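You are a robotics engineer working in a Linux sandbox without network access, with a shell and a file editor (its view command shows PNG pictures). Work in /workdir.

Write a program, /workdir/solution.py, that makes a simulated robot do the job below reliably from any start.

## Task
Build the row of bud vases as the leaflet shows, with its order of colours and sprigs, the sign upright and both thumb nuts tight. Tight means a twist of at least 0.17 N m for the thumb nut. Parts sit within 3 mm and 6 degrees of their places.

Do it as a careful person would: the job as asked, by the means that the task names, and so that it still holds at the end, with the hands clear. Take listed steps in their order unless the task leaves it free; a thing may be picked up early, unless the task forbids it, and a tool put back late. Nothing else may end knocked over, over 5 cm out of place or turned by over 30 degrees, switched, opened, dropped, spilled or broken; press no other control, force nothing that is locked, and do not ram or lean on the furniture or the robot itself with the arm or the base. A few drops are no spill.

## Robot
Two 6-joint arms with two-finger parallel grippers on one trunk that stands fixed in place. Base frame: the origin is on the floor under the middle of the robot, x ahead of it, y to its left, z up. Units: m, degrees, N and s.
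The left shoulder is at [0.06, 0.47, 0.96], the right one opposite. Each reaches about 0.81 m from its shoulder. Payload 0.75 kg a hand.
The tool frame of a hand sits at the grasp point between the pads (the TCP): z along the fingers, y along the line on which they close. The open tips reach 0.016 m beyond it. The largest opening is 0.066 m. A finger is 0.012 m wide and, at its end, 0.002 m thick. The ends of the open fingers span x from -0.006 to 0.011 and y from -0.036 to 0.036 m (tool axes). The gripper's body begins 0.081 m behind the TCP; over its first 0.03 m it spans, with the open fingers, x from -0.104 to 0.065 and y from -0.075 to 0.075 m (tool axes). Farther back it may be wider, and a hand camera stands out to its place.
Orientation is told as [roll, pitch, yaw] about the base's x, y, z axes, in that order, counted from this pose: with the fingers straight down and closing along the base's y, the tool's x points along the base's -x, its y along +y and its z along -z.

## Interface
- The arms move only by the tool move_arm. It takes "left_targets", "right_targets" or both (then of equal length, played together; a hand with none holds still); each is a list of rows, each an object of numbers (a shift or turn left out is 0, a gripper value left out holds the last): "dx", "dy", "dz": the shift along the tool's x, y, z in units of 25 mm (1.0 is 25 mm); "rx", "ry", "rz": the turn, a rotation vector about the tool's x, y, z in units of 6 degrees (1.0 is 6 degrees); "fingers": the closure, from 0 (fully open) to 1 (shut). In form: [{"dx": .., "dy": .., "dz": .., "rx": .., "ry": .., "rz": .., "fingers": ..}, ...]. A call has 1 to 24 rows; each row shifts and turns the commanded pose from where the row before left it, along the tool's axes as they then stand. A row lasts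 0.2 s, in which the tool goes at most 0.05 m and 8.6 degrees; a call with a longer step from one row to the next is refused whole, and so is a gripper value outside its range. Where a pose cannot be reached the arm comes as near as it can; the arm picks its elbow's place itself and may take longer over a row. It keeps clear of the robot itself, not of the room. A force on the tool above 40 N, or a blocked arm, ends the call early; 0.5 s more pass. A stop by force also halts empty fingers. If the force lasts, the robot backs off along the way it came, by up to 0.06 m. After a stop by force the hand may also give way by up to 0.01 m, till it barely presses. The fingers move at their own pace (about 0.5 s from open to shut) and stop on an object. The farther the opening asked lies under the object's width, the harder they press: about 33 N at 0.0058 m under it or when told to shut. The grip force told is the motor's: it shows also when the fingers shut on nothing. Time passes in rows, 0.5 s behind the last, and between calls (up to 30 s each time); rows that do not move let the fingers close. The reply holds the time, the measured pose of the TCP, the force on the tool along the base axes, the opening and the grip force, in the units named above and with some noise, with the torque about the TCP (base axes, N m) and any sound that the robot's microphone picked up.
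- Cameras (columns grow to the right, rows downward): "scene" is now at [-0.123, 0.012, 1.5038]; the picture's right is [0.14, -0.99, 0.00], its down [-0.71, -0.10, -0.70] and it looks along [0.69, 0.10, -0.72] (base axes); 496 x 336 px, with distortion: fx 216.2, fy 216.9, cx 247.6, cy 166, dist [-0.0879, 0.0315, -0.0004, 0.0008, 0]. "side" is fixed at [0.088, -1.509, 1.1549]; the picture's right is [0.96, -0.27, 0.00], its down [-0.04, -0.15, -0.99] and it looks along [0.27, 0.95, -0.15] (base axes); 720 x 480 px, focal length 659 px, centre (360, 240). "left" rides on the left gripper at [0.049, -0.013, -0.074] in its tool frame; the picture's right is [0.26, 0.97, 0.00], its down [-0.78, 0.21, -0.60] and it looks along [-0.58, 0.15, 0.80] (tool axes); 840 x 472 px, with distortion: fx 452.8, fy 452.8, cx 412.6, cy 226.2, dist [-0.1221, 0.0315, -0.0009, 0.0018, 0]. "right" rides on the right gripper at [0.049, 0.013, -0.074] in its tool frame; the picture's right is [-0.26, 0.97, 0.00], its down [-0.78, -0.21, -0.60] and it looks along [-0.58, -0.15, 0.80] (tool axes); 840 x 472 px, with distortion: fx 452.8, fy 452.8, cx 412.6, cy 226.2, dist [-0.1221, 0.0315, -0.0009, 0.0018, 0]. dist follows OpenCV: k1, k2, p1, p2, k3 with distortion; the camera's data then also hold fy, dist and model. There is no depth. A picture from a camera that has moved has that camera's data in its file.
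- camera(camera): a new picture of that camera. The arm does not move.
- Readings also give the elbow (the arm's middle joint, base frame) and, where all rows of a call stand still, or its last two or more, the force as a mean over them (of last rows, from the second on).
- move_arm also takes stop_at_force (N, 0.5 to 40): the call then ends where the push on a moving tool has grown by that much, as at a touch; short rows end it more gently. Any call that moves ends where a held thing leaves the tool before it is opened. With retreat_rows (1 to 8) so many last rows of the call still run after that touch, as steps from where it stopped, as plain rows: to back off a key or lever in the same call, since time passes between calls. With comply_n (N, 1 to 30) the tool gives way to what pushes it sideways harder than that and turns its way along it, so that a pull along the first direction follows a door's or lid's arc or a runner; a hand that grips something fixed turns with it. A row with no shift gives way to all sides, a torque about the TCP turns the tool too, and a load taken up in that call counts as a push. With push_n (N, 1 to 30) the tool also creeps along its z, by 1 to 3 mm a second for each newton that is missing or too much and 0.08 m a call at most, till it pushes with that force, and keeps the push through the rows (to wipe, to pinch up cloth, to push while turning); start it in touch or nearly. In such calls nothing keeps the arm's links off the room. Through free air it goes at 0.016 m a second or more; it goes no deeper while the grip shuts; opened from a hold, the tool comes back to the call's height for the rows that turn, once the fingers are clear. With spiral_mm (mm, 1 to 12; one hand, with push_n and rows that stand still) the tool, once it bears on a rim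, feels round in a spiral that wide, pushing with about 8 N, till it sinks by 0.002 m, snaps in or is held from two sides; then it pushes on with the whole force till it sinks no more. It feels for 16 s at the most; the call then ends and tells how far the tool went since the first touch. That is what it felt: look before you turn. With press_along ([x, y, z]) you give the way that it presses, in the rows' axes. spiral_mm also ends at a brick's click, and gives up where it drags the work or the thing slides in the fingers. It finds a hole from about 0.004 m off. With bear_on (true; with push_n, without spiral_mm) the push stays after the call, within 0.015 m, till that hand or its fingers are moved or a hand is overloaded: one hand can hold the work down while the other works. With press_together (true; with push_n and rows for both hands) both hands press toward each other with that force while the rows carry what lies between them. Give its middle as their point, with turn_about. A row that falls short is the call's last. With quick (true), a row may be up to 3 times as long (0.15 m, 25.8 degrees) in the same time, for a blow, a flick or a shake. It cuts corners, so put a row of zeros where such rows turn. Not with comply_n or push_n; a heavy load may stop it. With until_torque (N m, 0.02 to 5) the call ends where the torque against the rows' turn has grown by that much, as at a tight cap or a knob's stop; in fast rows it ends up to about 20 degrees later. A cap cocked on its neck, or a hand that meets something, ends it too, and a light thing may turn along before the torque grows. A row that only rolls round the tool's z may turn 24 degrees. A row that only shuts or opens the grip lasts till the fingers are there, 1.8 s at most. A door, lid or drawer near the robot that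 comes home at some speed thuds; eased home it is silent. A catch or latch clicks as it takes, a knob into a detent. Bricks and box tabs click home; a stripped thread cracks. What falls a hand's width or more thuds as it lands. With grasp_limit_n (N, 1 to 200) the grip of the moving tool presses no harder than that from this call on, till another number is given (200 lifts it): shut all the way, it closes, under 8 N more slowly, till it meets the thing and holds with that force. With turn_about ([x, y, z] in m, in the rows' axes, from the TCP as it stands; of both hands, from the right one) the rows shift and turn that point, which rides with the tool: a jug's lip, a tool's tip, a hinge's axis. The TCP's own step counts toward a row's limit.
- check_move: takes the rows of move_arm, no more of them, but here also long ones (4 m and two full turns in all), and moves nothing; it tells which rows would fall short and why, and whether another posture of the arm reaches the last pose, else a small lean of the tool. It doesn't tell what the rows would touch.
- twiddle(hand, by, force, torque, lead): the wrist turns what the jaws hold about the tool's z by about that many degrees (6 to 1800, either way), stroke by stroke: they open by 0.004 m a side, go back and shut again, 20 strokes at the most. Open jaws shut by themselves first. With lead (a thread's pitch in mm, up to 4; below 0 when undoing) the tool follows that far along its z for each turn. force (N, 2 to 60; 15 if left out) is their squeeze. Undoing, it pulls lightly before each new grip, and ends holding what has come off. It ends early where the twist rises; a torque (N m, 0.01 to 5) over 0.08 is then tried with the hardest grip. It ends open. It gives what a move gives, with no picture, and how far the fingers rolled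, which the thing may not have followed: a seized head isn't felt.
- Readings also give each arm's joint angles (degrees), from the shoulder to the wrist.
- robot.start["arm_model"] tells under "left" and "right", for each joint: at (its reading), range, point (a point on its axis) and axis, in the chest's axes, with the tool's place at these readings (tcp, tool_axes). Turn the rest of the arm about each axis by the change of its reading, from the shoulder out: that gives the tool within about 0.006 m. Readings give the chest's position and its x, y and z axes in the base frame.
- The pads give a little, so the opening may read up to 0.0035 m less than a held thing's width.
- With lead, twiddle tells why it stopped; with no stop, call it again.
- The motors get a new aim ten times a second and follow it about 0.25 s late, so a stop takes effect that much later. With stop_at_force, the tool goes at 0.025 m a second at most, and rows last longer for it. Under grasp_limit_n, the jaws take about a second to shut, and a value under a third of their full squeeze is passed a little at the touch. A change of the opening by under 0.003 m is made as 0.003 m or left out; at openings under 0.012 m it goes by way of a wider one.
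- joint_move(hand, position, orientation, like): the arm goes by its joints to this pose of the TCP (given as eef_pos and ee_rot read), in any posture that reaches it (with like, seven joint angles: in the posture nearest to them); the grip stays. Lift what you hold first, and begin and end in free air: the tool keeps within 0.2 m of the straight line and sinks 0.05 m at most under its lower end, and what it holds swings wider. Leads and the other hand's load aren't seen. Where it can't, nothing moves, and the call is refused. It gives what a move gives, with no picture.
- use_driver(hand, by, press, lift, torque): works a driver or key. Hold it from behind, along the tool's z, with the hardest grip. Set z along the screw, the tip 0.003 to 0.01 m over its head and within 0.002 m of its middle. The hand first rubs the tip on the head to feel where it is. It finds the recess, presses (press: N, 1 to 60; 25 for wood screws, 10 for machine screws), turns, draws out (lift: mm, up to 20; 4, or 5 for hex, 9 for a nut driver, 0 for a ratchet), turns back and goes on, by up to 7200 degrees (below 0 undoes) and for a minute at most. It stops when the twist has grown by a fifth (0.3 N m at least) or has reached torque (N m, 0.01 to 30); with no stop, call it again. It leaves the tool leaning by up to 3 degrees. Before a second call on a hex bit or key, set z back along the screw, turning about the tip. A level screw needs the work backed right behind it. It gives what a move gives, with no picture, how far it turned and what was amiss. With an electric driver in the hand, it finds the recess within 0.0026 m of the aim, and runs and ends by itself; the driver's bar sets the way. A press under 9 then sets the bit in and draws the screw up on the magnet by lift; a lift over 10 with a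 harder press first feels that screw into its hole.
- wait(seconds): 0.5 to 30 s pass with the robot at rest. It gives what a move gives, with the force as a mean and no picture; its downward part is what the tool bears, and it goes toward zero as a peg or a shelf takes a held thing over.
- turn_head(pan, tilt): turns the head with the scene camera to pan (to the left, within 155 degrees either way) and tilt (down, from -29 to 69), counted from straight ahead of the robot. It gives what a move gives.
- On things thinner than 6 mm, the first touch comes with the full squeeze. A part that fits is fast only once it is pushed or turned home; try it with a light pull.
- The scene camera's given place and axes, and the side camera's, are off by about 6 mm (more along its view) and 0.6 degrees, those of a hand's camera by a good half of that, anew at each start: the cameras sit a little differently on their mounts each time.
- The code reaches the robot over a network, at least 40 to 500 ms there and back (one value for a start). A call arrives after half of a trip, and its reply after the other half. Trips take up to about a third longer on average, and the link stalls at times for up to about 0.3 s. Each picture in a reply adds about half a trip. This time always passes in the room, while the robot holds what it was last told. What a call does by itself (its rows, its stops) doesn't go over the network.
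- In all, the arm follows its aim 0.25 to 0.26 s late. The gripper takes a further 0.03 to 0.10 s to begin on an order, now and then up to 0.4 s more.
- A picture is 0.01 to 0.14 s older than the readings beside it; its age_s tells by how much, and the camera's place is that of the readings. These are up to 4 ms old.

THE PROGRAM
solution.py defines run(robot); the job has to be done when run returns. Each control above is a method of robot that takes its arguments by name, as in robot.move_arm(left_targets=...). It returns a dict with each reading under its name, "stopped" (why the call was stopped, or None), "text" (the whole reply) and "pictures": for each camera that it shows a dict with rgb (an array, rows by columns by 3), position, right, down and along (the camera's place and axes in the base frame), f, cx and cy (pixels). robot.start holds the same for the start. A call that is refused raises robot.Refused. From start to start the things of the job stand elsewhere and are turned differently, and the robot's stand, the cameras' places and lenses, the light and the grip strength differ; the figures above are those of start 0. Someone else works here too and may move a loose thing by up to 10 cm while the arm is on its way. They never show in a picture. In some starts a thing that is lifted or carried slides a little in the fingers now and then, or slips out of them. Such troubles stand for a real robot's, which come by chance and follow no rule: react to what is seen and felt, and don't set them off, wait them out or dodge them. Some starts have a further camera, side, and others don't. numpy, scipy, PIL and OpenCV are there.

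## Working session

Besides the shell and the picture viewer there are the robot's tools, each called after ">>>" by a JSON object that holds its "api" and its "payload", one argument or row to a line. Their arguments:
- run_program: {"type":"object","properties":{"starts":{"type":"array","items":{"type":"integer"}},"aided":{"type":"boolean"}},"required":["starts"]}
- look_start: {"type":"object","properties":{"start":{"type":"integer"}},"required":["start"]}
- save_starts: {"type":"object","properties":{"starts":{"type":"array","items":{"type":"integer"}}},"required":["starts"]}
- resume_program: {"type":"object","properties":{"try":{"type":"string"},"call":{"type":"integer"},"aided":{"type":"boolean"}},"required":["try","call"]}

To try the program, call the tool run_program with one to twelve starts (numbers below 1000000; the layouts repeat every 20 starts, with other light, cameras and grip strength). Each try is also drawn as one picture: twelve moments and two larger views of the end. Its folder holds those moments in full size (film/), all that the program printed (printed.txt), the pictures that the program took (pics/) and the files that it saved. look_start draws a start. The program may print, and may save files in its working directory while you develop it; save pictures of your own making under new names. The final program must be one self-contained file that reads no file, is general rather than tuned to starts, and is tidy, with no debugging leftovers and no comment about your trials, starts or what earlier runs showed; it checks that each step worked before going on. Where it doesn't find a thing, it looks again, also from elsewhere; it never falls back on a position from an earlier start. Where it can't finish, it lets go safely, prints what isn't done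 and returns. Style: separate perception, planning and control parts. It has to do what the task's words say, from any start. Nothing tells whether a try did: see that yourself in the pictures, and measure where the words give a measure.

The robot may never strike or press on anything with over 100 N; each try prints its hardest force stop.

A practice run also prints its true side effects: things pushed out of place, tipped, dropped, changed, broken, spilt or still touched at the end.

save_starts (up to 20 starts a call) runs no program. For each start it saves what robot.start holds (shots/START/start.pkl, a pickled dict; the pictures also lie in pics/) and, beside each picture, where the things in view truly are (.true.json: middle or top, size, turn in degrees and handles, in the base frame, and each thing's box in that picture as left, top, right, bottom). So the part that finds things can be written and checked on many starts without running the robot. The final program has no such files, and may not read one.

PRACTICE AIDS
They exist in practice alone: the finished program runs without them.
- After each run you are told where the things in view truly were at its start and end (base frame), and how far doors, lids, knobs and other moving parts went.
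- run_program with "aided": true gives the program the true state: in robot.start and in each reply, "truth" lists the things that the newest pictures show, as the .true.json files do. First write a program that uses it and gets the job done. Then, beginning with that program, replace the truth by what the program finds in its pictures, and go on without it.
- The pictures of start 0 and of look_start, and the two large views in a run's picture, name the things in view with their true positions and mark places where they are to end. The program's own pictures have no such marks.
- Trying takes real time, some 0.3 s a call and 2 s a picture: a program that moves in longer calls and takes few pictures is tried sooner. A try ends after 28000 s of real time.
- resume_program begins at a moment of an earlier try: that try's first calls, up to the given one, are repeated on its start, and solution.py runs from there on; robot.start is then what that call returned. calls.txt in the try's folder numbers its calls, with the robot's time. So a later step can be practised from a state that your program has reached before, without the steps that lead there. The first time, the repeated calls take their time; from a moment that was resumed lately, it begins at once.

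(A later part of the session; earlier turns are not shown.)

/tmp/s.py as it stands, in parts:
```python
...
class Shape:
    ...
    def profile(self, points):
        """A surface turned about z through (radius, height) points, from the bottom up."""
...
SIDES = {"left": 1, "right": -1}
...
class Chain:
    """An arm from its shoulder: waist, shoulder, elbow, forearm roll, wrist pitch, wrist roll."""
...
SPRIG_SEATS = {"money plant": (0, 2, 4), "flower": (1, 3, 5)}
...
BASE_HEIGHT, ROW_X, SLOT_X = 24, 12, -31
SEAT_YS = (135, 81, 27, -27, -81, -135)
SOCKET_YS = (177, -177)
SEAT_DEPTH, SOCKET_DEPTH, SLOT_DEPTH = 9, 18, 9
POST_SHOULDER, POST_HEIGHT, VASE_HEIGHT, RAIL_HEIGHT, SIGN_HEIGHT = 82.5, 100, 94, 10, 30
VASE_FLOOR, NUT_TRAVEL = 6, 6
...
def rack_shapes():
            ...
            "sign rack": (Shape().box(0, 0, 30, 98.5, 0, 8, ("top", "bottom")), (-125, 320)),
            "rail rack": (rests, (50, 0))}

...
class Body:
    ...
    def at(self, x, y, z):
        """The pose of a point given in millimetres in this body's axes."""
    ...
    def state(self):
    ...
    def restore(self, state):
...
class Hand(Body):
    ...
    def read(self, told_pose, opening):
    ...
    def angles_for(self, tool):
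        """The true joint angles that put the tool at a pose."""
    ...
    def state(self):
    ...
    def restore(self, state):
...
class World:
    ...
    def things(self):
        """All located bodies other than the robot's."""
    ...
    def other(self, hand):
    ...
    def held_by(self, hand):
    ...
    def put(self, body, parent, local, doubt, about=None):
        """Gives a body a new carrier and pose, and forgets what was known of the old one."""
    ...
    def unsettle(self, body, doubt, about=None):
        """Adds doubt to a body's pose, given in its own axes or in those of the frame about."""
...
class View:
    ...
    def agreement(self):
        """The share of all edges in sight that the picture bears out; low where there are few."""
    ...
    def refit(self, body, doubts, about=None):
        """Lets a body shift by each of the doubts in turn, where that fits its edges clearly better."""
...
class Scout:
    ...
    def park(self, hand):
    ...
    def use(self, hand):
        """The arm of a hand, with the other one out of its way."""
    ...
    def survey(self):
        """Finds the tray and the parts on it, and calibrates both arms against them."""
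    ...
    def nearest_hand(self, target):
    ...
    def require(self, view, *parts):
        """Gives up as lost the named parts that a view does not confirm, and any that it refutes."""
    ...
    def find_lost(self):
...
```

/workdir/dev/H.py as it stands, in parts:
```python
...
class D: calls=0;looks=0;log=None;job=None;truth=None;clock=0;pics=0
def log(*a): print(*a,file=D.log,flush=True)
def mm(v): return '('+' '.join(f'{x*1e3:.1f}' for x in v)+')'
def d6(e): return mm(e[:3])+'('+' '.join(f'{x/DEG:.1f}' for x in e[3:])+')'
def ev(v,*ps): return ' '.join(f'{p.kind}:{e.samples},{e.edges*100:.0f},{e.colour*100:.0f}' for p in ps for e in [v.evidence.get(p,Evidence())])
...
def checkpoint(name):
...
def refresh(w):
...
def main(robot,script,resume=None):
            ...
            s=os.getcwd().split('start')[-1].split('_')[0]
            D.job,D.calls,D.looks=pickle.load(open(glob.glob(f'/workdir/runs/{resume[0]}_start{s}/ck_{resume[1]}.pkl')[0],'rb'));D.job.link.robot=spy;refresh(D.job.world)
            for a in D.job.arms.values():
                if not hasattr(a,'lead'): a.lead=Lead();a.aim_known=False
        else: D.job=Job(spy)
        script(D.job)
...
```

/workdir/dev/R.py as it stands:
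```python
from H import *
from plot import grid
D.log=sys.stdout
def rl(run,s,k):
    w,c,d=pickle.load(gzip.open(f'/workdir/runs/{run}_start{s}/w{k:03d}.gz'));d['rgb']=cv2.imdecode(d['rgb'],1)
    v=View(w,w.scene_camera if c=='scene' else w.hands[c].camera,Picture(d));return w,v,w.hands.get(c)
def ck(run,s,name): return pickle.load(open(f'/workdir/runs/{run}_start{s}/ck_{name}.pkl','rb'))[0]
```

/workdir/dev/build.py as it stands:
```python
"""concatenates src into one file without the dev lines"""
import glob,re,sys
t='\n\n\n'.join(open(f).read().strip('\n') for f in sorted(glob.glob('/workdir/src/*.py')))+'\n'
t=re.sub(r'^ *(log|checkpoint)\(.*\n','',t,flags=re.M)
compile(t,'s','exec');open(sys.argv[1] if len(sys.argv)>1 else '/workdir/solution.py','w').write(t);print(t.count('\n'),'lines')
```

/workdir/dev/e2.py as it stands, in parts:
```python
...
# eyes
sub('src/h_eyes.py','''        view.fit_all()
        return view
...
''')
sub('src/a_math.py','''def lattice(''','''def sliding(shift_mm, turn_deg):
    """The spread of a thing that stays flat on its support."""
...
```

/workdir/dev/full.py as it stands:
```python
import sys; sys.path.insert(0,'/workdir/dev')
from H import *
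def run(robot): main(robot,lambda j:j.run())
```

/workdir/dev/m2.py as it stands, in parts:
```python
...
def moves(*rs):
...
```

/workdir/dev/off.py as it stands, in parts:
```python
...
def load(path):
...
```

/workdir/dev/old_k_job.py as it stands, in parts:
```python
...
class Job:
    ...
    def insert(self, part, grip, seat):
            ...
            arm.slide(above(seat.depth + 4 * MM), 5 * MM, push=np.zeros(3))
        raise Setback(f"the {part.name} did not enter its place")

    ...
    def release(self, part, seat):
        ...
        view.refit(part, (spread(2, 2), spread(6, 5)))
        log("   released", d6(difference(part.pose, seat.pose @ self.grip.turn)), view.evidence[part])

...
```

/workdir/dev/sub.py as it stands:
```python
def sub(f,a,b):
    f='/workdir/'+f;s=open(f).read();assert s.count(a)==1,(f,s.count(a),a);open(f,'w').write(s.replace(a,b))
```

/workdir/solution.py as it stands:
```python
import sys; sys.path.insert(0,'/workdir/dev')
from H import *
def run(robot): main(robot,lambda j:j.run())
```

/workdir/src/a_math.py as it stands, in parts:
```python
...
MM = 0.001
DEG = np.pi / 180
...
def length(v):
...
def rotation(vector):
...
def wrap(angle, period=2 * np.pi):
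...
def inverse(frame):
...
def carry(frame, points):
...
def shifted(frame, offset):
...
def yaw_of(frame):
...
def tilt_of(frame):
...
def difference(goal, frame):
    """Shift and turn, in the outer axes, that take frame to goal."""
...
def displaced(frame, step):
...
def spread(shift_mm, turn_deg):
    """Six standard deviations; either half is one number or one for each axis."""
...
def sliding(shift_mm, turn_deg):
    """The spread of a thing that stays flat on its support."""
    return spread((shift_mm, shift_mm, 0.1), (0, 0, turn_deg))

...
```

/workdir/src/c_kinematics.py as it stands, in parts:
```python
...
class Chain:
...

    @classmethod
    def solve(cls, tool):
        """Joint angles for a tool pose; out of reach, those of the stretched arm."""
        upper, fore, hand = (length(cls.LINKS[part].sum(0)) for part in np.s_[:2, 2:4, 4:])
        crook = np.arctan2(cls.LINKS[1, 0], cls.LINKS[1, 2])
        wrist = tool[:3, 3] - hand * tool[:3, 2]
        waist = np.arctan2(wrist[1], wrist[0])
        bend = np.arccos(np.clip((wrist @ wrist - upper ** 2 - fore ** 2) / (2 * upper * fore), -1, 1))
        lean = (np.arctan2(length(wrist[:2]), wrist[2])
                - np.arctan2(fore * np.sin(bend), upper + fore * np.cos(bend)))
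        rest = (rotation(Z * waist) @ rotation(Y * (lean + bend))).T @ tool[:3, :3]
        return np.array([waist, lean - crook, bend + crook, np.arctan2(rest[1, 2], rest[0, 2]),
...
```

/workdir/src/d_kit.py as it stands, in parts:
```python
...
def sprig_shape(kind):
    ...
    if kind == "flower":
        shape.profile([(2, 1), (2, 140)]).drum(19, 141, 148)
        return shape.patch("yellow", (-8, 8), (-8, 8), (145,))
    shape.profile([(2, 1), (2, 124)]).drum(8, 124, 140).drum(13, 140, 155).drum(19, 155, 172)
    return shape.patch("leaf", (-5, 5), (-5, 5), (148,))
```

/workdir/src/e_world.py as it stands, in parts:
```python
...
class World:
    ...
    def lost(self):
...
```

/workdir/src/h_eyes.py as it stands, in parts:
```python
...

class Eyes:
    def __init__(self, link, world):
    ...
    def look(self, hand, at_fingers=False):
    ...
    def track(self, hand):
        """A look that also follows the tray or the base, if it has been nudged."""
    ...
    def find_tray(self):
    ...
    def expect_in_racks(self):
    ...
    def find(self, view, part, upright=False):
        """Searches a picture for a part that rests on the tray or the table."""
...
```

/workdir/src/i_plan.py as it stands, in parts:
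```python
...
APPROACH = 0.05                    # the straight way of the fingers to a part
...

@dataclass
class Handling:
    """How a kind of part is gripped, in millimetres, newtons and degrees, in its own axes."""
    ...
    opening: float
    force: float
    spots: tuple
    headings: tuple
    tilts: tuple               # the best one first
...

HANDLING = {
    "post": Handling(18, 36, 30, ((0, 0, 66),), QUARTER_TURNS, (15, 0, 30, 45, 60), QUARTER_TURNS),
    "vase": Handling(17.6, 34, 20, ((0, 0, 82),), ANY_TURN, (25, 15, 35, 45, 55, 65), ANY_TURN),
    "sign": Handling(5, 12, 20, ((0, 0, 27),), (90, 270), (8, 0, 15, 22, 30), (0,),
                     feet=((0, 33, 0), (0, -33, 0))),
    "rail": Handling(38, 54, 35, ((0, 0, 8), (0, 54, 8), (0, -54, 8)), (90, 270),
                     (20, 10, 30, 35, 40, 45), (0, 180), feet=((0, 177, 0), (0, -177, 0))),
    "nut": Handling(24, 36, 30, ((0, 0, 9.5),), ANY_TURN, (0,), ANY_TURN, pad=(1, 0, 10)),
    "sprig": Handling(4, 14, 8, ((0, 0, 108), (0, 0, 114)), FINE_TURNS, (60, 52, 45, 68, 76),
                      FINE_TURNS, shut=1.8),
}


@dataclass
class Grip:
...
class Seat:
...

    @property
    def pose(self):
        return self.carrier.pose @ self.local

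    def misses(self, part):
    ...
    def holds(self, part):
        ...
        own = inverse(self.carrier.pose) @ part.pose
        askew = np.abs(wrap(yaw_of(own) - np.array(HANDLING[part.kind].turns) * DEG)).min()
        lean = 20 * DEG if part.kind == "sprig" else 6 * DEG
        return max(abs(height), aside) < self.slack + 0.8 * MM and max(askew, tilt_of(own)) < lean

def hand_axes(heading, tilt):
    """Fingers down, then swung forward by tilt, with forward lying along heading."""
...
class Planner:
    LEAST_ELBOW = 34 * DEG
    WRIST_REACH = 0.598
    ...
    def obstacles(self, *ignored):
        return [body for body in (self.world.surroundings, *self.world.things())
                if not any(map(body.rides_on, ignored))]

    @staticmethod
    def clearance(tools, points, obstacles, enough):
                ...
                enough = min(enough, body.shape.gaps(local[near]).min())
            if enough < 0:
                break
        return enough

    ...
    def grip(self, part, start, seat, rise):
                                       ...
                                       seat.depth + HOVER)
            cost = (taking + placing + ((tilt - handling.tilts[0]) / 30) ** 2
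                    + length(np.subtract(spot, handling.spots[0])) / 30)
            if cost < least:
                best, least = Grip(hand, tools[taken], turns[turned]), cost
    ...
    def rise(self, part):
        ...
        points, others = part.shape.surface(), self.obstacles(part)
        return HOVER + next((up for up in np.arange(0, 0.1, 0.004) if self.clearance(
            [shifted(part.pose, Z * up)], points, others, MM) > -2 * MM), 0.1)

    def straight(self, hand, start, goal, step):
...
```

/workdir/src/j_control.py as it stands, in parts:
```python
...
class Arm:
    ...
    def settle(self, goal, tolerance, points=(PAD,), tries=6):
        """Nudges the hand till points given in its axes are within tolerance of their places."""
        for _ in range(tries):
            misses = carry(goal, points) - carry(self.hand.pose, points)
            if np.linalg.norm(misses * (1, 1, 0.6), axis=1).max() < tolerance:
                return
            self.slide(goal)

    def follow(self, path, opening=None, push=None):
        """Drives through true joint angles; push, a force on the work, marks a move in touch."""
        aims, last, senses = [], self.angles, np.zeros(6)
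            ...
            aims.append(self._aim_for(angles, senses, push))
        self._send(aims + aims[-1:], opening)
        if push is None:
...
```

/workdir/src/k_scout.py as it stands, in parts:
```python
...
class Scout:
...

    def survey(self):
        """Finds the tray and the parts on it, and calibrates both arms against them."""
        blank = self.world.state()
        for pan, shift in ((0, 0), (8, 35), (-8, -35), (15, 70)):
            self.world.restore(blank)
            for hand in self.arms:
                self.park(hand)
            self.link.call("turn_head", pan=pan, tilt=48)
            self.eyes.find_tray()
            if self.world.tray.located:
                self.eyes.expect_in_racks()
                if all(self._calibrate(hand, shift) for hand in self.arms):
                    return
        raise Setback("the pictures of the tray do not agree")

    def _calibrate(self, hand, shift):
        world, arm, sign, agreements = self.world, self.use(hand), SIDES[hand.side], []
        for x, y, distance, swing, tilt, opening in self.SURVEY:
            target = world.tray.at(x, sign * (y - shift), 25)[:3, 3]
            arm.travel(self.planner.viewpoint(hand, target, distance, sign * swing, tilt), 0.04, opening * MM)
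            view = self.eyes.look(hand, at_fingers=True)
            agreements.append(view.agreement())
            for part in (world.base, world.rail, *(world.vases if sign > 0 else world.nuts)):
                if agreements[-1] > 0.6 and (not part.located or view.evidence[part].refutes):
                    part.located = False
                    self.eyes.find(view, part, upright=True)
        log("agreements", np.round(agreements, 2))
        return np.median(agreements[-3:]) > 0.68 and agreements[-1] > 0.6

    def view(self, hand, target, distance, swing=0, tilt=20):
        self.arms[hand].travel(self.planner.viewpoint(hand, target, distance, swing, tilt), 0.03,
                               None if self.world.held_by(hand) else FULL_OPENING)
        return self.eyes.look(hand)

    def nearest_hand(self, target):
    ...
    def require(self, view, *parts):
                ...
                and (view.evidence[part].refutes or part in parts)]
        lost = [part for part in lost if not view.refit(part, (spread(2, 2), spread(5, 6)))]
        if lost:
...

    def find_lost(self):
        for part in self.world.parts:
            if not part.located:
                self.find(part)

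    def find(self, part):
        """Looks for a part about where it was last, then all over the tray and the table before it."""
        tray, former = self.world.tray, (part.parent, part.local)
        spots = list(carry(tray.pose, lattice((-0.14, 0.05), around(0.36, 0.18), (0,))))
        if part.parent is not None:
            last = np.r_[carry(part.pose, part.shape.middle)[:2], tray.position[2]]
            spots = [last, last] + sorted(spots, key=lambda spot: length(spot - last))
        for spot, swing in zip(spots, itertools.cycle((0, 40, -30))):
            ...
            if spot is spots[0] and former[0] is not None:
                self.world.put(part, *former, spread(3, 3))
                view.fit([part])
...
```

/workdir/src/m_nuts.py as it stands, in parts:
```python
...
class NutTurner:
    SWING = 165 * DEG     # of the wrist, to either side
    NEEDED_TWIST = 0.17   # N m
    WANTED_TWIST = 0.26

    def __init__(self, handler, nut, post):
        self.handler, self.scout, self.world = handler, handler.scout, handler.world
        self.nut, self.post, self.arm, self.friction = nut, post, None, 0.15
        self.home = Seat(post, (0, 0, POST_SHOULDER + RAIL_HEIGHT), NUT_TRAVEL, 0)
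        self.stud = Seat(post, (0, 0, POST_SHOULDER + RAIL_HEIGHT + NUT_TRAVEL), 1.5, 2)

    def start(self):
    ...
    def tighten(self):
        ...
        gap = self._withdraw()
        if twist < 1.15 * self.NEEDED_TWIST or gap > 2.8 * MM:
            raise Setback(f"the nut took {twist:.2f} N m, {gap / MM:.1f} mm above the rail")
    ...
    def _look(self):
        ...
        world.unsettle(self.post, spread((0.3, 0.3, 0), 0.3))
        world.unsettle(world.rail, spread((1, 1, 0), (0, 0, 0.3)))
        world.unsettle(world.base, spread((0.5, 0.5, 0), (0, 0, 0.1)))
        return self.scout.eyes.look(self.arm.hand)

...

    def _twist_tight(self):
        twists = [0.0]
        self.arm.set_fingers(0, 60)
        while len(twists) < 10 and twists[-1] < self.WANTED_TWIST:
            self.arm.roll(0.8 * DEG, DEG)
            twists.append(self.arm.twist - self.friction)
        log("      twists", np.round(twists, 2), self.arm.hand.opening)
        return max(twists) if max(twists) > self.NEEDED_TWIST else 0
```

```bash
cd /workdir/dev; cat > e3.py <<'E'
from sub import sub
sub('src/d_kit.py','shape.profile([(2, 1), (2, 140)])','shape.profile([(2.2, 1), (2.2, 140)])')
sub('src/d_kit.py','shape.profile([(2, 1), (2, 124)])','shape.profile([(2.2, 1), (2.2, 124)])')
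# plan
sub('src/i_plan.py','''    force: float
    spots: tuple''','''    force: float
    play: float                # how far it may slide down and still be held well
    spots: tuple''')
a=open('/workdir/src/i_plan.py').read();i=a.index('HANDLING = {');j=a.index('@dataclass\nclass Grip')
sub('src/i_plan.py',a[i:j],'''HANDLING = {
    "post": Handling(18, 36, 30, 11, ((0, 0, 66),), QUARTER_TURNS, (15, 0, 30, 45, 60), QUARTER_TURNS),
    "vase": Handling(17.6, 34, 20, 8, ((0, 0, 82),), ANY_TURN, (25, 15, 35, 45, 55, 65), ANY_TURN),
    "sign": Handling(5, 12, 20, 6, ((0, 0, 27),), (90, 270), (8, 0, 15, 22, 30), (0, 180),
                     feet=((0, 33, 0), (0, -33, 0))),
    "rail": Handling(38, 54, 35, 4, tuple((0, y, 8) for y in (0, 54, -54, 70, -70, 86, -86)), (90, 270),
                     (20, 10, 30, 35, 40, 45, 50), (0, 180), feet=((0, 177, 0), (0, -177, 0))),
    "nut": Handling(24, 36, 30, 4, ((0, 0, 9.5),), ANY_TURN, (0,), ANY_TURN, pad=(1, 0, 10)),
    "sprig": Handling(4, 14, 8, 25, ((0, 0, 108), (0, 0, 114)), FINE_TURNS, (60, 52, 45, 68, 76),
                      FINE_TURNS, shut=1.8),
}


''')
sub('src/i_plan.py','''    @property
    def pose(self):
        return self.carrier.pose @ self.local
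''','''    @classmethod
    def of(cls, part, rise):
        """The place where a part is now."""
        seat = cls(part.parent, (0, 0, 0), (rise - HOVER) / MM, 2 * (rise > HOVER))
        seat.local = part.local
        return seat

    @property
    def pose(self):
        return self.carrier.pose @ self.local
''')
sub('src/i_plan.py','''        askew = np.abs(wrap(yaw_of(own) - np.array(HANDLING[part.kind].turns) * DEG)).min()
''','''        turns = yaw_of(self.local) + np.array(HANDLING[part.kind].turns) * DEG
        askew = np.abs(wrap(yaw_of(own) - turns)).min()
''')
sub('src/i_plan.py','LEAST_ELBOW = 34 * DEG','LEAST_ELBOW = 32 * DEG')
sub('src/i_plan.py','''        return [body for body in (self.world.surroundings, *self.world.things())
                if not any(map(body.rides_on, ignored))]
''','''        """A part that is lost counts where it was last."""
        world = self.world
        return [body for body in (world.surroundings, world.tray, *world.racks.values(), *world.parts)
                if (body.located or body.parent) and not any(map(body.rides_on, ignored))]
''')
# control
sub('src/j_control.py','''        """Nudges the hand till points given in its axes are within tolerance of their places."""
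        for _ in range(tries):
            misses = carry(goal, points) - carry(self.hand.pose, points)
            if np.linalg.norm(misses * (1, 1, 0.6), axis=1).max() < tolerance:
                return
            self.slide(goal)
''','''        """Nudges the hand till points given in its axes are within tolerance of their places."""
        for nudges in range(tries):
            misses = carry(goal, points) - carry(self.hand.pose, points)
            if np.linalg.norm(misses * (1, 1, 0.6), axis=1).max() < tolerance:
                return
            if nudges >= 2 and length(goal[:3, 3] - self.hand.position) > 4 * MM:
                raise Setback(f"something holds the {self.side} hand up")
            self.slide(goal)
''')
sub('src/j_control.py','self._send(aims + aims[-1:], opening)','self._send(aims + aims[-1:], opening, len(aims) // 2)')
# scout
a=open('/workdir/src/k_scout.py').read()
sub('src/k_scout.py',a[a.index('    def survey('):a.index('    def view(')],'''    def survey(self):
        """Finds the tray and the parts on it, and calibrates both arms against them."""
        blank = self.world.state()
        for pan, shift in ((0, 0), (8, 35), (-8, -35), (15, 70)):
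            view = self._find_tray(pan)
            if self.world.tray.located:
                self.eyes.find(view, self.world.base, upright=True)
                self.eyes.expect_in_racks()
                if all(self._calibrate(hand, shift) for hand in self.arms):
                    return
            self.world.restore(blank)
        raise Setback("the pictures of the tray do not agree")

    def _find_tray(self, pan):
        for hand in self.arms:
            self.park(hand)
        self.link.call("turn_head", pan=pan, tilt=48)
        return self.eyes.find_tray()

    def _calibrate(self, hand, shift):
        world, arm, sign, agreements = self.world, self.use(hand), SIDES[hand.side], []
        for x, y, distance, swing, tilt, opening in self.SURVEY:
            target = world.tray.at(x, sign * (y - shift), 25)[:3, 3]
            arm.travel(self.planner.viewpoint(hand, target, distance, sign * swing, tilt), 0.04, opening * MM)
            view = self.eyes.look(hand, at_fingers=True)
            agreements.append(view.agreement())
            for part in (world.base, world.rail, *(world.vases if sign > 0 else world.nuts)):
                if agreements[-1] > 0.6 and (not part.located or view.evidence[part].refutes):
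                    part.located = False
                    self.eyes.find(view, part, upright=True)
        log("agreements", np.round(agreements, 2))
        return min(np.median(agreements[-3:]), agreements[-1]) > 0.6

''')
a=open('/workdir/src/k_scout.py').read()
sub('src/k_scout.py','''FULL_OPENING)
        return self.eyes.look(hand)''','''FULL_OPENING)
        return self.eyes.track(hand)''')
sub('src/k_scout.py','''    def find_lost(self):
        for part in self.world.parts:
            if not part.located:
                self.find(part)
''','''    def find_lost(self):
        if self.world.lost() and not self._tray_in_place():
            self._find_tray(0)
            if not self._tray_in_place():
                raise Setback("the tray is not where it is thought to be")
        for part in self.world.lost():
            self.find(part)

    def _tray_in_place(self):
        ends = [self.world.tray.at(-20, y, 25)[:3, 3] for y in (-300, 300)]
        return max(self.view(self.nearest_hand(end), end, 0.38, 0, 0).agreement() for end in ends) > 0.55
''')
sub('src/k_scout.py','self.world.put(part, *former, spread(3, 3))','self.world.put(part, *former, spread((3, 3, 0.3), 3))')
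sub('src/k_scout.py','(spread(2, 2), spread(5, 6))','(rocking(part, 2), rocking(part, 5))')
sub('src/h_eyes.py','''class Eyes:''','''def rocking(part, millimetres):
    """The spread of a standing part that may have shifted, and leaned over, by so much."""
    return spread((millimetres, millimetres, 0.1), millimetres * MM / part.shape.size / DEG)


class Eyes:''')
E
python3 e3.py
cat > /workdir/src/l_handler.py <<'E'
# =====================================================================================
# Skills: picking parts up and setting them in their seats
# =====================================================================================

class Handler:
    def __init__(self, scout):
        self.scout, self.world, self.planner, self.eyes = scout, scout.world, scout.planner, scout.eyes
        self.grip, self.origin, self.seat = None, None, None

    @property
    def arm(self):
        return self.scout.arms[self.grip.hand]

    def place(self, part, seat):
        if isinstance(part.parent, Hand) or not seat.holds(part):
            self.bring(part, seat)
            self.release(part)

    def bring(self, part, seat):
        """Takes a part into a seat, by way of the table where no one grip will do, and holds on."""
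        for _ in range(5):
            if not isinstance(part.parent, Hand):
                self._fetch(part, seat)
            self._insert(part)
            if self.seat is seat:
                return
            self.release(part)
        raise Setback(f"the {part.name} cannot be taken to its place")

    def release(self, part):
        arm, seat = self.arm, self.seat
        self.let_go(part)
        arm.slide(backed(arm.hand.pose, APPROACH))
        if part.kind == "sprig":
            self.world.unsettle(part, spread((2, 2, 0), (5, 5, 0)), part.at(0, 0, 60))
        view = self.eyes.track(arm.hand)
        view.refit(part, (sliding(3, 3), spread(2, 2), spread(6, 5)))
        log("   released", d6(difference(part.pose, seat.pose @ self.grip.turn)), ev(view, part))
        if part.kind in ("sprig", "sign") or not (view.evidence[part].confirms and seat.holds(part)):
            self.scout.require(self._second_view(), part)
            log("   second", d6(difference(part.pose, seat.pose @ self.grip.turn)))
        if not seat.holds(part):
            raise Setback(f"the {part.name} did not stay in its place")

    def let_go(self, part):
        self.arm.set_fingers(HANDLING[part.kind].opening * MM)
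        seat, home = self.seat, self.seat.local @ self.grip.turn
        if not seat.depth:
            home[:2, 3] = carry(inverse(seat.carrier.pose), part.position)[:2]
        doubt = spread((0.8, 0.8, 0.5), (0.5, 0.5 + tilt_of(home) / DEG, 1))
        self.world.put(part, seat.carrier, home, doubt)

    def recover(self):
        """After a setback: notes what has left the fingers, and raises the hands clear."""
        for hand, arm in self.scout.arms.items():
            part = self.world.held_by(hand)
            if part and not self._feels(part):
                self._lose(part)
                part = None
            if not part and hand.opening < 0.01:
                arm.set_fingers(0.012)
            if self.planner.room(hand, [hand.pose], 0.01) < 0.01:
                arm.slide(shifted(hand.pose, Z * self.planner.rise(part)) if part
                          else backed(hand.pose, APPROACH))

    def put_back(self):
        """Empties the hands where the job cannot go on."""
        for part in filter(None, map(self.world.held_by, self.scout.arms)):
            self.seat, self.grip.turn = self.origin, np.eye(4)
            try:
                self._insert(part)
            except Setback:
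                self._lower(part, 0)
            self.release(part)

    def _lose(self, part):
        """A part that has slipped out is first looked for in the seat that it was over, if any."""
        tray = self.world.tray
        place = tray, inverse(tray.pose) @ part.pose
        for seat, turn in ((self.origin, np.eye(4)), (self.seat, self.grip.turn)):
            if seat.misses(part)[1] < 8 * MM:
                place = seat.carrier, seat.local @ turn
        self.world.put(part, *place, np.zeros(6))
        part.located = False

    def _fetch(self, part, seat):
        rise = self.planner.rise(part)
        self.seat, self.grip = seat, self.planner.grip(part, part.pose, seat, rise)
        if self.grip is None:
            self.seat, self.grip = self.planner.stopover(part, seat, rise)
        log(part.name, self.grip and self.grip.hand.side, "tilt", self.grip and round(180 - tilt_of(self.grip.tool) / DEG), mm(part.position))
        try:
            if self.grip is None:
                raise Setback(f"there is no way to grip the {part.name}")
            self._close_in(part)
            self._grasp(part)
        except Setback:
            part.located = False
            raise
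        self._lift(part, rise)

    def _close_in(self, part):
        arm = self.scout.use(self.grip.hand)
        for _ in range(3):
            tool = part.pose @ self.grip.tool
            arm.travel(backed(tool, APPROACH), opening=max(HANDLING[part.kind].opening, 40) * MM)
            view = self.eyes.track(arm.hand)
            view.refit(part, (rocking(part, 2), rocking(part, 5)), gain=0.12)
            self.scout.require(view, part)
            if length(difference(part.pose @ self.grip.tool, tool)[:3]) < 5 * MM:
                return
            log("   MOVED", d6(difference(part.pose @ self.grip.tool, tool)))

    def _grasp(self, part):
        arm, hand, handling = self.arm, self.grip.hand, HANDLING[part.kind]
        if handling.opening < 20:
            arm.set_fingers(max(handling.opening, 14) * MM)
            arm.slide(backed(part.pose @ self.grip.tool, 0.015))
        arm.slide(part.pose @ self.grip.tool)
        self.scout.require(self.eyes.look(hand))
        arm.settle(part.pose @ self.grip.tool, 0.9 * MM)
        arm.set_fingers(handling.shut * MM, handling.force)
        if not self._feels(part):
            log("   opening", hand.opening)
            arm.set_fingers(max(handling.opening * MM, hand.opening + 0.008))
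            raise Setback(f"the fingers did not close on the {part.name}")

    def _lift(self, part, rise):
        """Lifts a gripped part; one that slides too far is to go back for a new grip."""
        hand, handling = self.grip.hand, HANDLING[part.kind]
        self.origin = Seat.of(part, rise)
        self.world.put(part, hand, inverse(hand.pose) @ part.pose, spread(0.7, (0.7, 1, 1.5)),
                       hand.pose @ pose(PAD))
        self._check_hold(part)
        standing = tilt_of(part.pose) < 10 * DEG
        self.arm.slide(shifted(hand.pose, rise * (part.pose[:3, 2] if standing else Z)), 0.006)
        self._check_hold(part)
        held_at = carry(inverse(part.local), np.array(handling.pad) * MM)
        if standing and held_at[2] > (handling.spots[0][2] + handling.play) * MM:
            log("SLID", mm(held_at))
            self.seat, self.grip.turn = self.origin, np.eye(4)

    def _feels(self, part):
        handling, opening = HANDLING[part.kind], self.grip.hand.opening / MM
        return max(handling.shut + 0.5, handling.width - 4) < opening < handling.width + 2.5

    def _check_hold(self, part, view=None):
        """Sees how a part lies in the fingers now."""
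        hand = part.parent
        if not self._feels(part):
            raise Setback(f"the {part.name} has left the fingers")
        pad = hand.pose @ pose(PAD)
        self.world.unsettle(part, spread(0.2, 0.2), pad)
        view = view or self.eyes.track(hand)
        view.refit(part, (spread((2, 0.3, 2), (1, 3, 1)), spread((6, 0.5, 6), (2, 10, 2))), pad)
        log("   hold", hand.opening, d6(difference(part.local @ self.grip.tool @ pose(PAD), pose(PAD))), ev(view, part, self.seat.carrier))
        return view

    def _second_view(self):
        """The seat's mouth as the other hand sees it."""
        mouth = self.seat.pose[:3, 3] + Z * (self.seat.depth + 0.01)
        return self.scout.view(self.world.other(self.grip.hand), mouth, 0.24, 0, 25)

    def _check_aim(self, part):
        """Makes sure of both the held part and its seat, if need be with the other hand's camera."""
        carrier, view = self.seat.carrier, self._check_hold(part)
        seen = view.evidence[carrier].confirms or carrier not in self.world.parts
        if part.kind in ("sprig", "sign") or not (seen and view.evidence[part].confirms):
            doubt = spread((1, 0.3, 1), (1, 2, 1)) if part.kind == "sign" else spread(0.3, (0.5, 1.5, 0.5))
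            self.world.unsettle(part, doubt, part.parent.pose @ pose(PAD))
            view = self._check_hold(part, self._second_view())
        self.scout.require(view, *([] if seen else [carrier]))

    def _insert(self, part):
        arm, seat, feet = self.arm, self.seat, np.array(HANDLING[part.kind].feet) * MM
        self.scout.use(arm.hand).travel(self._above(part, seat.depth + HOVER))
        self._check_aim(part)
        for attempt in range(8):
            aside = rotation(Z * attempt * 2.4) @ X * 0.5 * MM * np.sqrt(max(attempt - 1, 0))
            arm.settle(self._above(part, seat.depth + 2.5 * MM, aside), min(seat.slack / 2.7, 2 * MM),
                       carry(part.local, feet))
            if self._lower(part, aside) and seat.force:
                arm.press(seat.force)
            self.world.unsettle(self.world.base, sliding(0.5, 0.2))
            self._check_hold(part, self._second_view() if part.kind == "sign" else None)
            log("   in", mm(seat.misses(part)))
            if seat.holds(part) and seat.misses(part)[0] < seat.slack:
                return
            arm.slide(self._above(part, seat.depth + 6 * MM), 5 * MM, push=np.zeros(3))
            self._check_aim(part)
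        raise Setback(f"the {part.name} did not enter its place")

    def _above(self, part, height, aside=0):
        """The tool pose that has a held part so far above its place."""
        return shifted(self.seat.pose @ self.grip.turn, Z * height + aside) @ inverse(part.local)

    def _lower(self, part, aside):
        """Goes down in short strides, and wiggles where the part catches; tells if it got home."""
        seat, stalls = self.seat, 0
        while (height := seat.misses(part)[0]) > 1.8 * MM and stalls < 2:
            log("   at", mm(seat.misses(part)))
            clear = 12 * MM < height < seat.depth - 12 * MM
            stride = min(0.03, height - 7 * MM) if clear else 5.5 * MM
            goal = max(height - stride, -MM)
            self.arm.slide(self._above(part, goal, aside), stride / 2.5, push=np.zeros(3))
            if seat.misses(part)[0] > max(goal + 2 * MM + stride / 10, 1.8 * MM):
                log("   wiggle", mm(seat.misses(part)))
                self.wiggle(part, aside, (1.3 + 0.7 * stalls) * MM, min(2 + stalls, seat.force))
            stalls = stalls + 1 if seat.misses(part)[0] > height - MM else 0
        return stalls < 2

    def wiggle(self, part, aside, radius, force):
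        tool = self._above(part, self.seat.misses(part)[0] - MM, aside)
        path, reach = [], np.abs(HANDLING[part.kind].feet).max() * MM
        for angle in np.linspace(0, 4 * np.pi, 13)[1:]:
            turn = 0.7 * np.sin(1.5 * angle) / reach if reach else 0
            step = np.array([np.cos(angle), np.sin(angle), 0, 0, 0, turn]) * np.sin(angle / 4) * radius
            path.append(self.arm.hand.angles_for(displaced(tool, step)))
        self.arm.follow(path, push=-Z * force)
E
cat > e4.py <<'E'
from sub import sub
sub('src/a_math.py','spread((shift_mm, shift_mm, 0.1), (0, 0, turn_deg))','spread((shift_mm, shift_mm, 0.02 * shift_mm), (0, 0, turn_deg))')
a=open('/workdir/src/m_nuts.py').read()
sub('src/m_nuts.py',a[a.index('    def _twist_tight'):],'''    def _twist_tight(self):
        """Winds the wrist up in small steps; the fingers may first slip round to a better hold."""
        arm, twists = self.arm, [0.0]
        arm.set_fingers(0, 60)
        while len(twists) < 25 and twists[-1] < self.WANTED_TWIST:
            if arm.hand.readings[5] > self.SWING + 4 * DEG:
                break
            arm.roll(max((self.WANTED_TWIST - twists[-1]) / arm.STIFFNESS[5], 0.8 * DEG), 3 * DEG)
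            twists.append(max(arm.twist - self.friction, 0))
        log("      twists", np.round(twists, 2), self.arm.hand.opening)
        return max(twists) if max(twists) > self.SURE_TWIST else 0
''')
sub('src/m_nuts.py','''    NEEDED_TWIST = 0.17   # N m
    WANTED_TWIST = 0.26
''','''    SURE_TWIST = 0.17 + 0.08  # N m: tight, plus what the reading may be off
    WANTED_TWIST = 0.32
''')
sub('src/m_nuts.py','SWING = 165 * DEG     #','SWING = 165 * DEG         #')
sub('src/m_nuts.py','twist < 1.15 * self.NEEDED_TWIST','twist < self.SURE_TWIST')
sub('src/m_nuts.py','''        world.unsettle(world.rail, spread((1, 1, 0), (0, 0, 0.3)))
        world.unsettle(world.base, spread((0.5, 0.5, 0), (0, 0, 0.1)))
        return self.scout.eyes.look(self.arm.hand)''','''        world.unsettle(world.rail, sliding(1, 0.3))
        world.unsettle(world.base, sliding(0.5, 0.1))
        return self.scout.eyes.track(self.arm.hand)''')
sub('dev/H.py','D.job.link.robot=spy','D.job.scout.link.robot=spy')
sub('dev/H.py','''            for a in D.job.arms.values():
                if not hasattr(a,'lead'): a.lead=Lead();a.aim_known=False
''','')
E
python3 e4.py
cat > /workdir/src/n_job.py <<'E'
# =====================================================================================
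# The job
# =====================================================================================

class Job:
    ATTEMPTS = 6

    def __init__(self, robot):
        self.world = world = World()
        link, planner = Link(robot, world), Planner(world)
        arms = {hand: Arm(link, planner, hand) for hand in world.hands.values()}
        self.scout = Scout(link, world, planner, arms)
        self.handler = Handler(self.scout)
        self.seats = seats_by_leaflet(world)
        self.steps = list(self._steps())

    def run(self):
        try:
            while self.steps and self._carry_out(*self.steps[0]):
                del self.steps[0]
                checkpoint(f"s{len(self.steps)}")
        finally:
            self._stand_clear()
            print("NOT DONE: " + "; ".join(text for text, _ in self.steps) if self.steps else "done")

    def _steps(self):
        """The leaflet's steps in their order, each with a text and an action."""
        world = self.world

        def placing(part):
            return f"place the {part.name}", partial(self.handler.place, part, self.seats[part])

        left, right = (NutTurner(self.handler, nut, self.seats[nut]) for nut in world.nuts)
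        yield "find the kit", self.scout.survey
        yield from map(placing, (*world.posts, *world.vases, world.sign, world.rail))
        yield "start the left nut", left.start
        yield "start the right nut", right.start
        yield "tighten the right nut", right.tighten
        yield "tighten the left nut", left.tighten
        yield from map(placing, world.sprigs)
        yield "check the whole", self._inspect

    def _carry_out(self, text, action):
        for attempt in range(self.ATTEMPTS):
            try:
                if attempt:
                    self.handler.recover()
                if self.world.tray.located:
                    self.scout.find_lost()
                action()
                return True
            except Setback as setback:
                print(f"{text}: {setback}")
                log("SETBACK", text, setback, D.calls)
                checkpoint(f"x{D.calls}")
        return False

    def _inspect(self):
        for y in (90, -90):
            target = self.world.base.at(0, y, 80)[:3, 3]
            self.scout.require(self.scout.view(self.scout.nearest_hand(target), target, 0.3, 0, 15))
        log("final", *[f"{part.kind}{mm(seat.misses(part))}" for part, seat in self.seats.items()])
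        astray = [part for part, seat in self.seats.items() if not seat.holds(part)]
        for part in astray:
            if part.kind in ("sign", "sprig"):
                self.handler.place(part, self.seats[part])
        if astray:
            raise Setback("out of place: " + ", ".join(part.name for part in astray))

    def _stand_clear(self):
        parking = [partial(self.scout.park, hand) for hand in self.scout.arms]
        for action in (self.handler.recover, self.handler.put_back, *parking):
            try:
                action()
            except Setback as setback:
                print(f"standing clear: {setback}")


def run(robot):
    Job(robot).run()
E
cat > e5.py <<'E'
from sub import sub
sub('src/i_plan.py','''def hand_axes(''','''def seats_by_leaflet(world):
    base, seats = world.base, {}
    post_foot, vase_foot = BASE_HEIGHT - SOCKET_DEPTH, BASE_HEIGHT - SEAT_DEPTH
    for post, nut, y in zip(world.posts, world.nuts, SOCKET_YS):
        seats[post] = Seat(base, (ROW_X, y, post_foot), SOCKET_DEPTH, 8)
        seats[nut] = Seat(post, (0, 0, POST_SHOULDER + RAIL_HEIGHT), NUT_TRAVEL, 0)
    for vase, y in zip(world.vases, SEAT_YS):
        seats[vase] = Seat(base, (ROW_X, y, vase_foot), SEAT_DEPTH, 4)
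    for sprig, k in zip(world.sprigs, itertools.chain(*SPRIG_SEATS.values())):
        seats[sprig] = Seat(world.vases[k], (0, 0, VASE_FLOOR), VASE_HEIGHT - VASE_FLOOR, 0, slack=16)
    # The sign goes in leaning forward, which keeps the knuckles off the vases behind it.
    seats[world.sign] = Seat(base, (SLOT_X, 0, BASE_HEIGHT - SLOT_DEPTH), SLOT_DEPTH, 5, lean=-4)
    shoulders = post_foot + POST_SHOULDER
    seats[world.rail] = Seat(base, (ROW_X, 0, shoulders), vase_foot + VASE_HEIGHT - shoulders, 5)
    return seats


def hand_axes(''')
sub('src/m_nuts.py','''    def __init__(self, handler, nut, post):
        self.handler, self.scout, self.world = handler, handler.scout, handler.world
        self.nut, self.post, self.arm, self.friction = nut, post, None, 0.15
        self.home = Seat(post, (0, 0, POST_SHOULDER + RAIL_HEIGHT), NUT_TRAVEL, 0)
        self.stud = Seat(post, (0, 0, POST_SHOULDER + RAIL_HEIGHT + NUT_TRAVEL), 1.5, 2)
''','''    def __init__(self, handler, nut, home):
        self.handler, self.scout, self.world = handler, handler.scout, handler.world
        self.nut, self.post, self.home = nut, home.carrier, home
        self.stud = Seat(self.post, home.local[:3, 3] / MM + Z * NUT_TRAVEL, 1.5, 2)
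        self.arm, self.friction = None, 0.15
''')
E
python3 e5.py; python3 build.py /tmp/s.py; cat > u6.py <<'E'
# how often would settle's hold-up rule have fired falsely
from R import *
for s in range(4,10):
    f=open(f'/workdir/runs/022_start{s}/moves.pkl','rb');M=[]
    while 1:
        try: M.append(pickle.load(f))
        except EOFError: break
    small=[(m['call'],m['held'],length(Chain(m['q']).tool[:3,3]-Chain(m['path'][-1]).tool[:3,3])*1e3) for m in M if m['push'] is None and length(Chain(m['q0']).tool[:3,3]-Chain(m['path'][-1]).tool[:3,3])<.008]
    e=np.array([x[2] for x in small]);print(s,len(e),np.percentile(e,[50,90,99]),[(c,h,round(x,1)) for c,h,x in small if x>3.6])
E
python3 u6.py
```

```text
2111 lines
4 143 [1.31 2.72 3.81] [(294, 'sign', 4.0), (369, None, 5.0)]
5 167 [1.33 2.52 4.77] [(244, 'vase', 5.1), (297, None, 7.9), (352, 'sign', 4.6), (375, 'sign', 3.9), (430, 'sign', 4.2), (643, None, 4.1)]
6 156 [1.18 2.36 4.49] [(352, None, 7.3), (422, None, 5.9)]
7 110 [1.16 2.03 2.9 ] [(487, None, 4.7)]
8 121 [1.25 2.27 3.72] [(455, None, 4.4), (763, None, 3.8), (777, 'sprig', 3.6)]
9 38 [1.25 2.2  3.14] []
```

```bash
cd /workdir/dev; cat > e6.py <<'E'
from sub import sub
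sub('src/j_control.py','''        for nudges in range(tries):
''','''        far_misses = 0
        for _ in range(tries):
''')
sub('src/j_control.py','''            if nudges >= 2 and length(goal[:3, 3] - self.hand.position) > 4 * MM:
                raise Setback(f"something holds the {self.side} hand up")
            self.slide(goal)
''','''            self.slide(goal)
            far_misses = far_misses + 1 if length(goal[:3, 3] - self.hand.position) > 3.5 * MM else 0
            if far_misses == 2:
                raise Setback(f"something holds the {self.side} hand up")
''')
E
python3 e6.py; python3 -m pyflakes /tmp/s.py 2>&1 | head; cat > u7.py <<'E'
from R import *
j=ck('022',4,'s20');w=j.world;refresh(w);p=j.scout.planner;seats=seats_by_leaflet(w)
w.put(w.rail,w.racks['rail rack'],pose((0,0,.014)),spread(.1,.1))
for part in (*w.posts,*w.vases,w.sign,w.rail,*w.nuts,*w.sprigs):
    t=time.time();r=p.rise(part);g=p.grip(part,part.pose,seats[part],r);st=None
    if g is None: st,g=p.stopover(part,seats[part],r)
    o=Seat.of(part,r)
    print(part.name,round(r*1e3),g.hand.side,round(180-tilt_of(g.tool)/DEG),mm(carry(g.tool,PAD)),round(yaw_of(g.turn)/DEG),st and mm(st.local[:3,3]),o.holds(part),round(time.time()-t,1))
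    w.put(part,seats[part].carrier,seats[part].local,spread(.1,.1))
E
python3 u7.py; cp full.py ../solution.py; mkdir -p snap/023; cp ../src/* snap/023
```

```text
python3.13: No module named pyflakes
post 32 right 15 (0.0 0.0 66.0) 90 (-205.0 -20.0 -6.0) True 0.1
post 16 right 15 (0.0 0.0 66.0) 0 None True 0.0
red vase 16 left 25 (0.0 0.0 82.0) -45 None True 0.1
orange vase 16 left 15 (0.0 0.0 82.0) -15 None True 0.1
white vase 16 left 25 (0.0 0.0 82.0) -45 None True 0.1
green vase 16 left 25 (0.0 0.0 82.0) -15 None True 0.1
blue vase 16 left 35 (0.0 0.0 82.0) -15 None True 0.1
purple vase 16 left 45 (0.0 0.0 82.0) 30 None True 0.2
sign 16 left 8 (0.0 0.0 27.0) 0 None True 0.1
rail 16 left 40 (0.0 70.0 8.0) 0 None True 0.2
nut 16 right 0 (-1.7 -1.0 9.5) 30 (-205.0 -20.0 -6.0) True 0.6
nut 16 right 0 (-1.7 -1.0 9.5) 15 None True 0.2
money plant sprig 56 right 68 (0.0 0.0 108.0) -40 None True 0.7
money plant sprig 56 right 45 (0.0 0.0 108.0) -48 None True 1.5
money plant sprig 56 right 45 (0.0 0.0 114.0) 4 None True 1.7
flower sprig 56 right 68 (0.0 0.0 108.0) -84 None True 1.1
flower sprig 56 right 52 (0.0 0.0 108.0) -100 None True 0.9
flower sprig 56 right 45 (0.0 0.0 108.0) -56 None True 0.8
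```

```bash
cd /workdir/dev; cat > e7.py <<'E'
from sub import sub
sub('src/i_plan.py','''        return HOVER + next((up for up in np.arange(0, 0.1, 0.004) if self.clearance(
            [shifted(part.pose, Z * up)], points, others, MM) > -2 * MM), 0.1)
''','''        caught = [up + 4 * MM for up in np.arange(0, 0.1, 4 * MM)
                  if self.clearance([shifted(part.pose, Z * up)], points, others, MM) < -2 * MM]
        return HOVER + max(caught, default=0)
''')
sub('src/i_plan.py','''            cost = (taking + placing + ((tilt - handling.tilts[0]) / 30) ** 2
                    + length(np.subtract(spot, handling.spots[0])) / 30)
''','''            off = length(np.subtract(spot, handling.spots[0])) / 35
            cost = taking + placing + ((tilt - handling.tilts[0]) / 30) ** 2 + off + off ** 2
''')
sub('src/i_plan.py','''            if enough < 0:
                break
''','''            if enough < -2 * MM:
                break
''')
E
python3 e7.py; python3 u7.py | cut -c1-60; cp ../src/* snap/023
```

```text
post 32 right 15 (0.0 0.0 66.0) 90 (-205.0 -20.0 -6.0) True 
post 32 right 15 (0.0 0.0 66.0) 0 None True 0.0
red vase 16 left 25 (0.0 0.0 82.0) -45 None True 0.1
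orange vase 16 left 15 (0.0 0.0 82.0) -15 None True 0.1
white vase 16 left 25 (0.0 0.0 82.0) -45 None True 0.1
green vase 16 left 25 (0.0 0.0 82.0) -15 None True 0.1
blue vase 16 left 35 (0.0 0.0 82.0) -15 None True 0.2
purple vase 16 left 45 (0.0 0.0 82.0) 30 None True 0.2
sign 24 left 8 (0.0 0.0 27.0) 0 None True 0.1
rail 16 left 45 (0.0 54.0 8.0) 0 None True 0.2
nut 16 right 0 (-1.7 -1.0 9.5) 30 (-205.0 -20.0 -6.0) True 0
nut 16 right 0 (-1.7 -1.0 9.5) 15 None True 0.2
money plant sprig 56 right 68 (0.0 0.0 108.0) -40 None True 
money plant sprig 56 right 45 (0.0 0.0 108.0) -48 None True 
money plant sprig 56 right 45 (0.0 0.0 114.0) 4 None True 1.
flower sprig 56 right 68 (0.0 0.0 108.0) -84 None True 1.0
flower sprig 56 right 52 (0.0 0.0 108.0) -100 None True 0.8
flower sprig 56 right 45 (0.0 0.0 108.0) -56 None True 0.7
```

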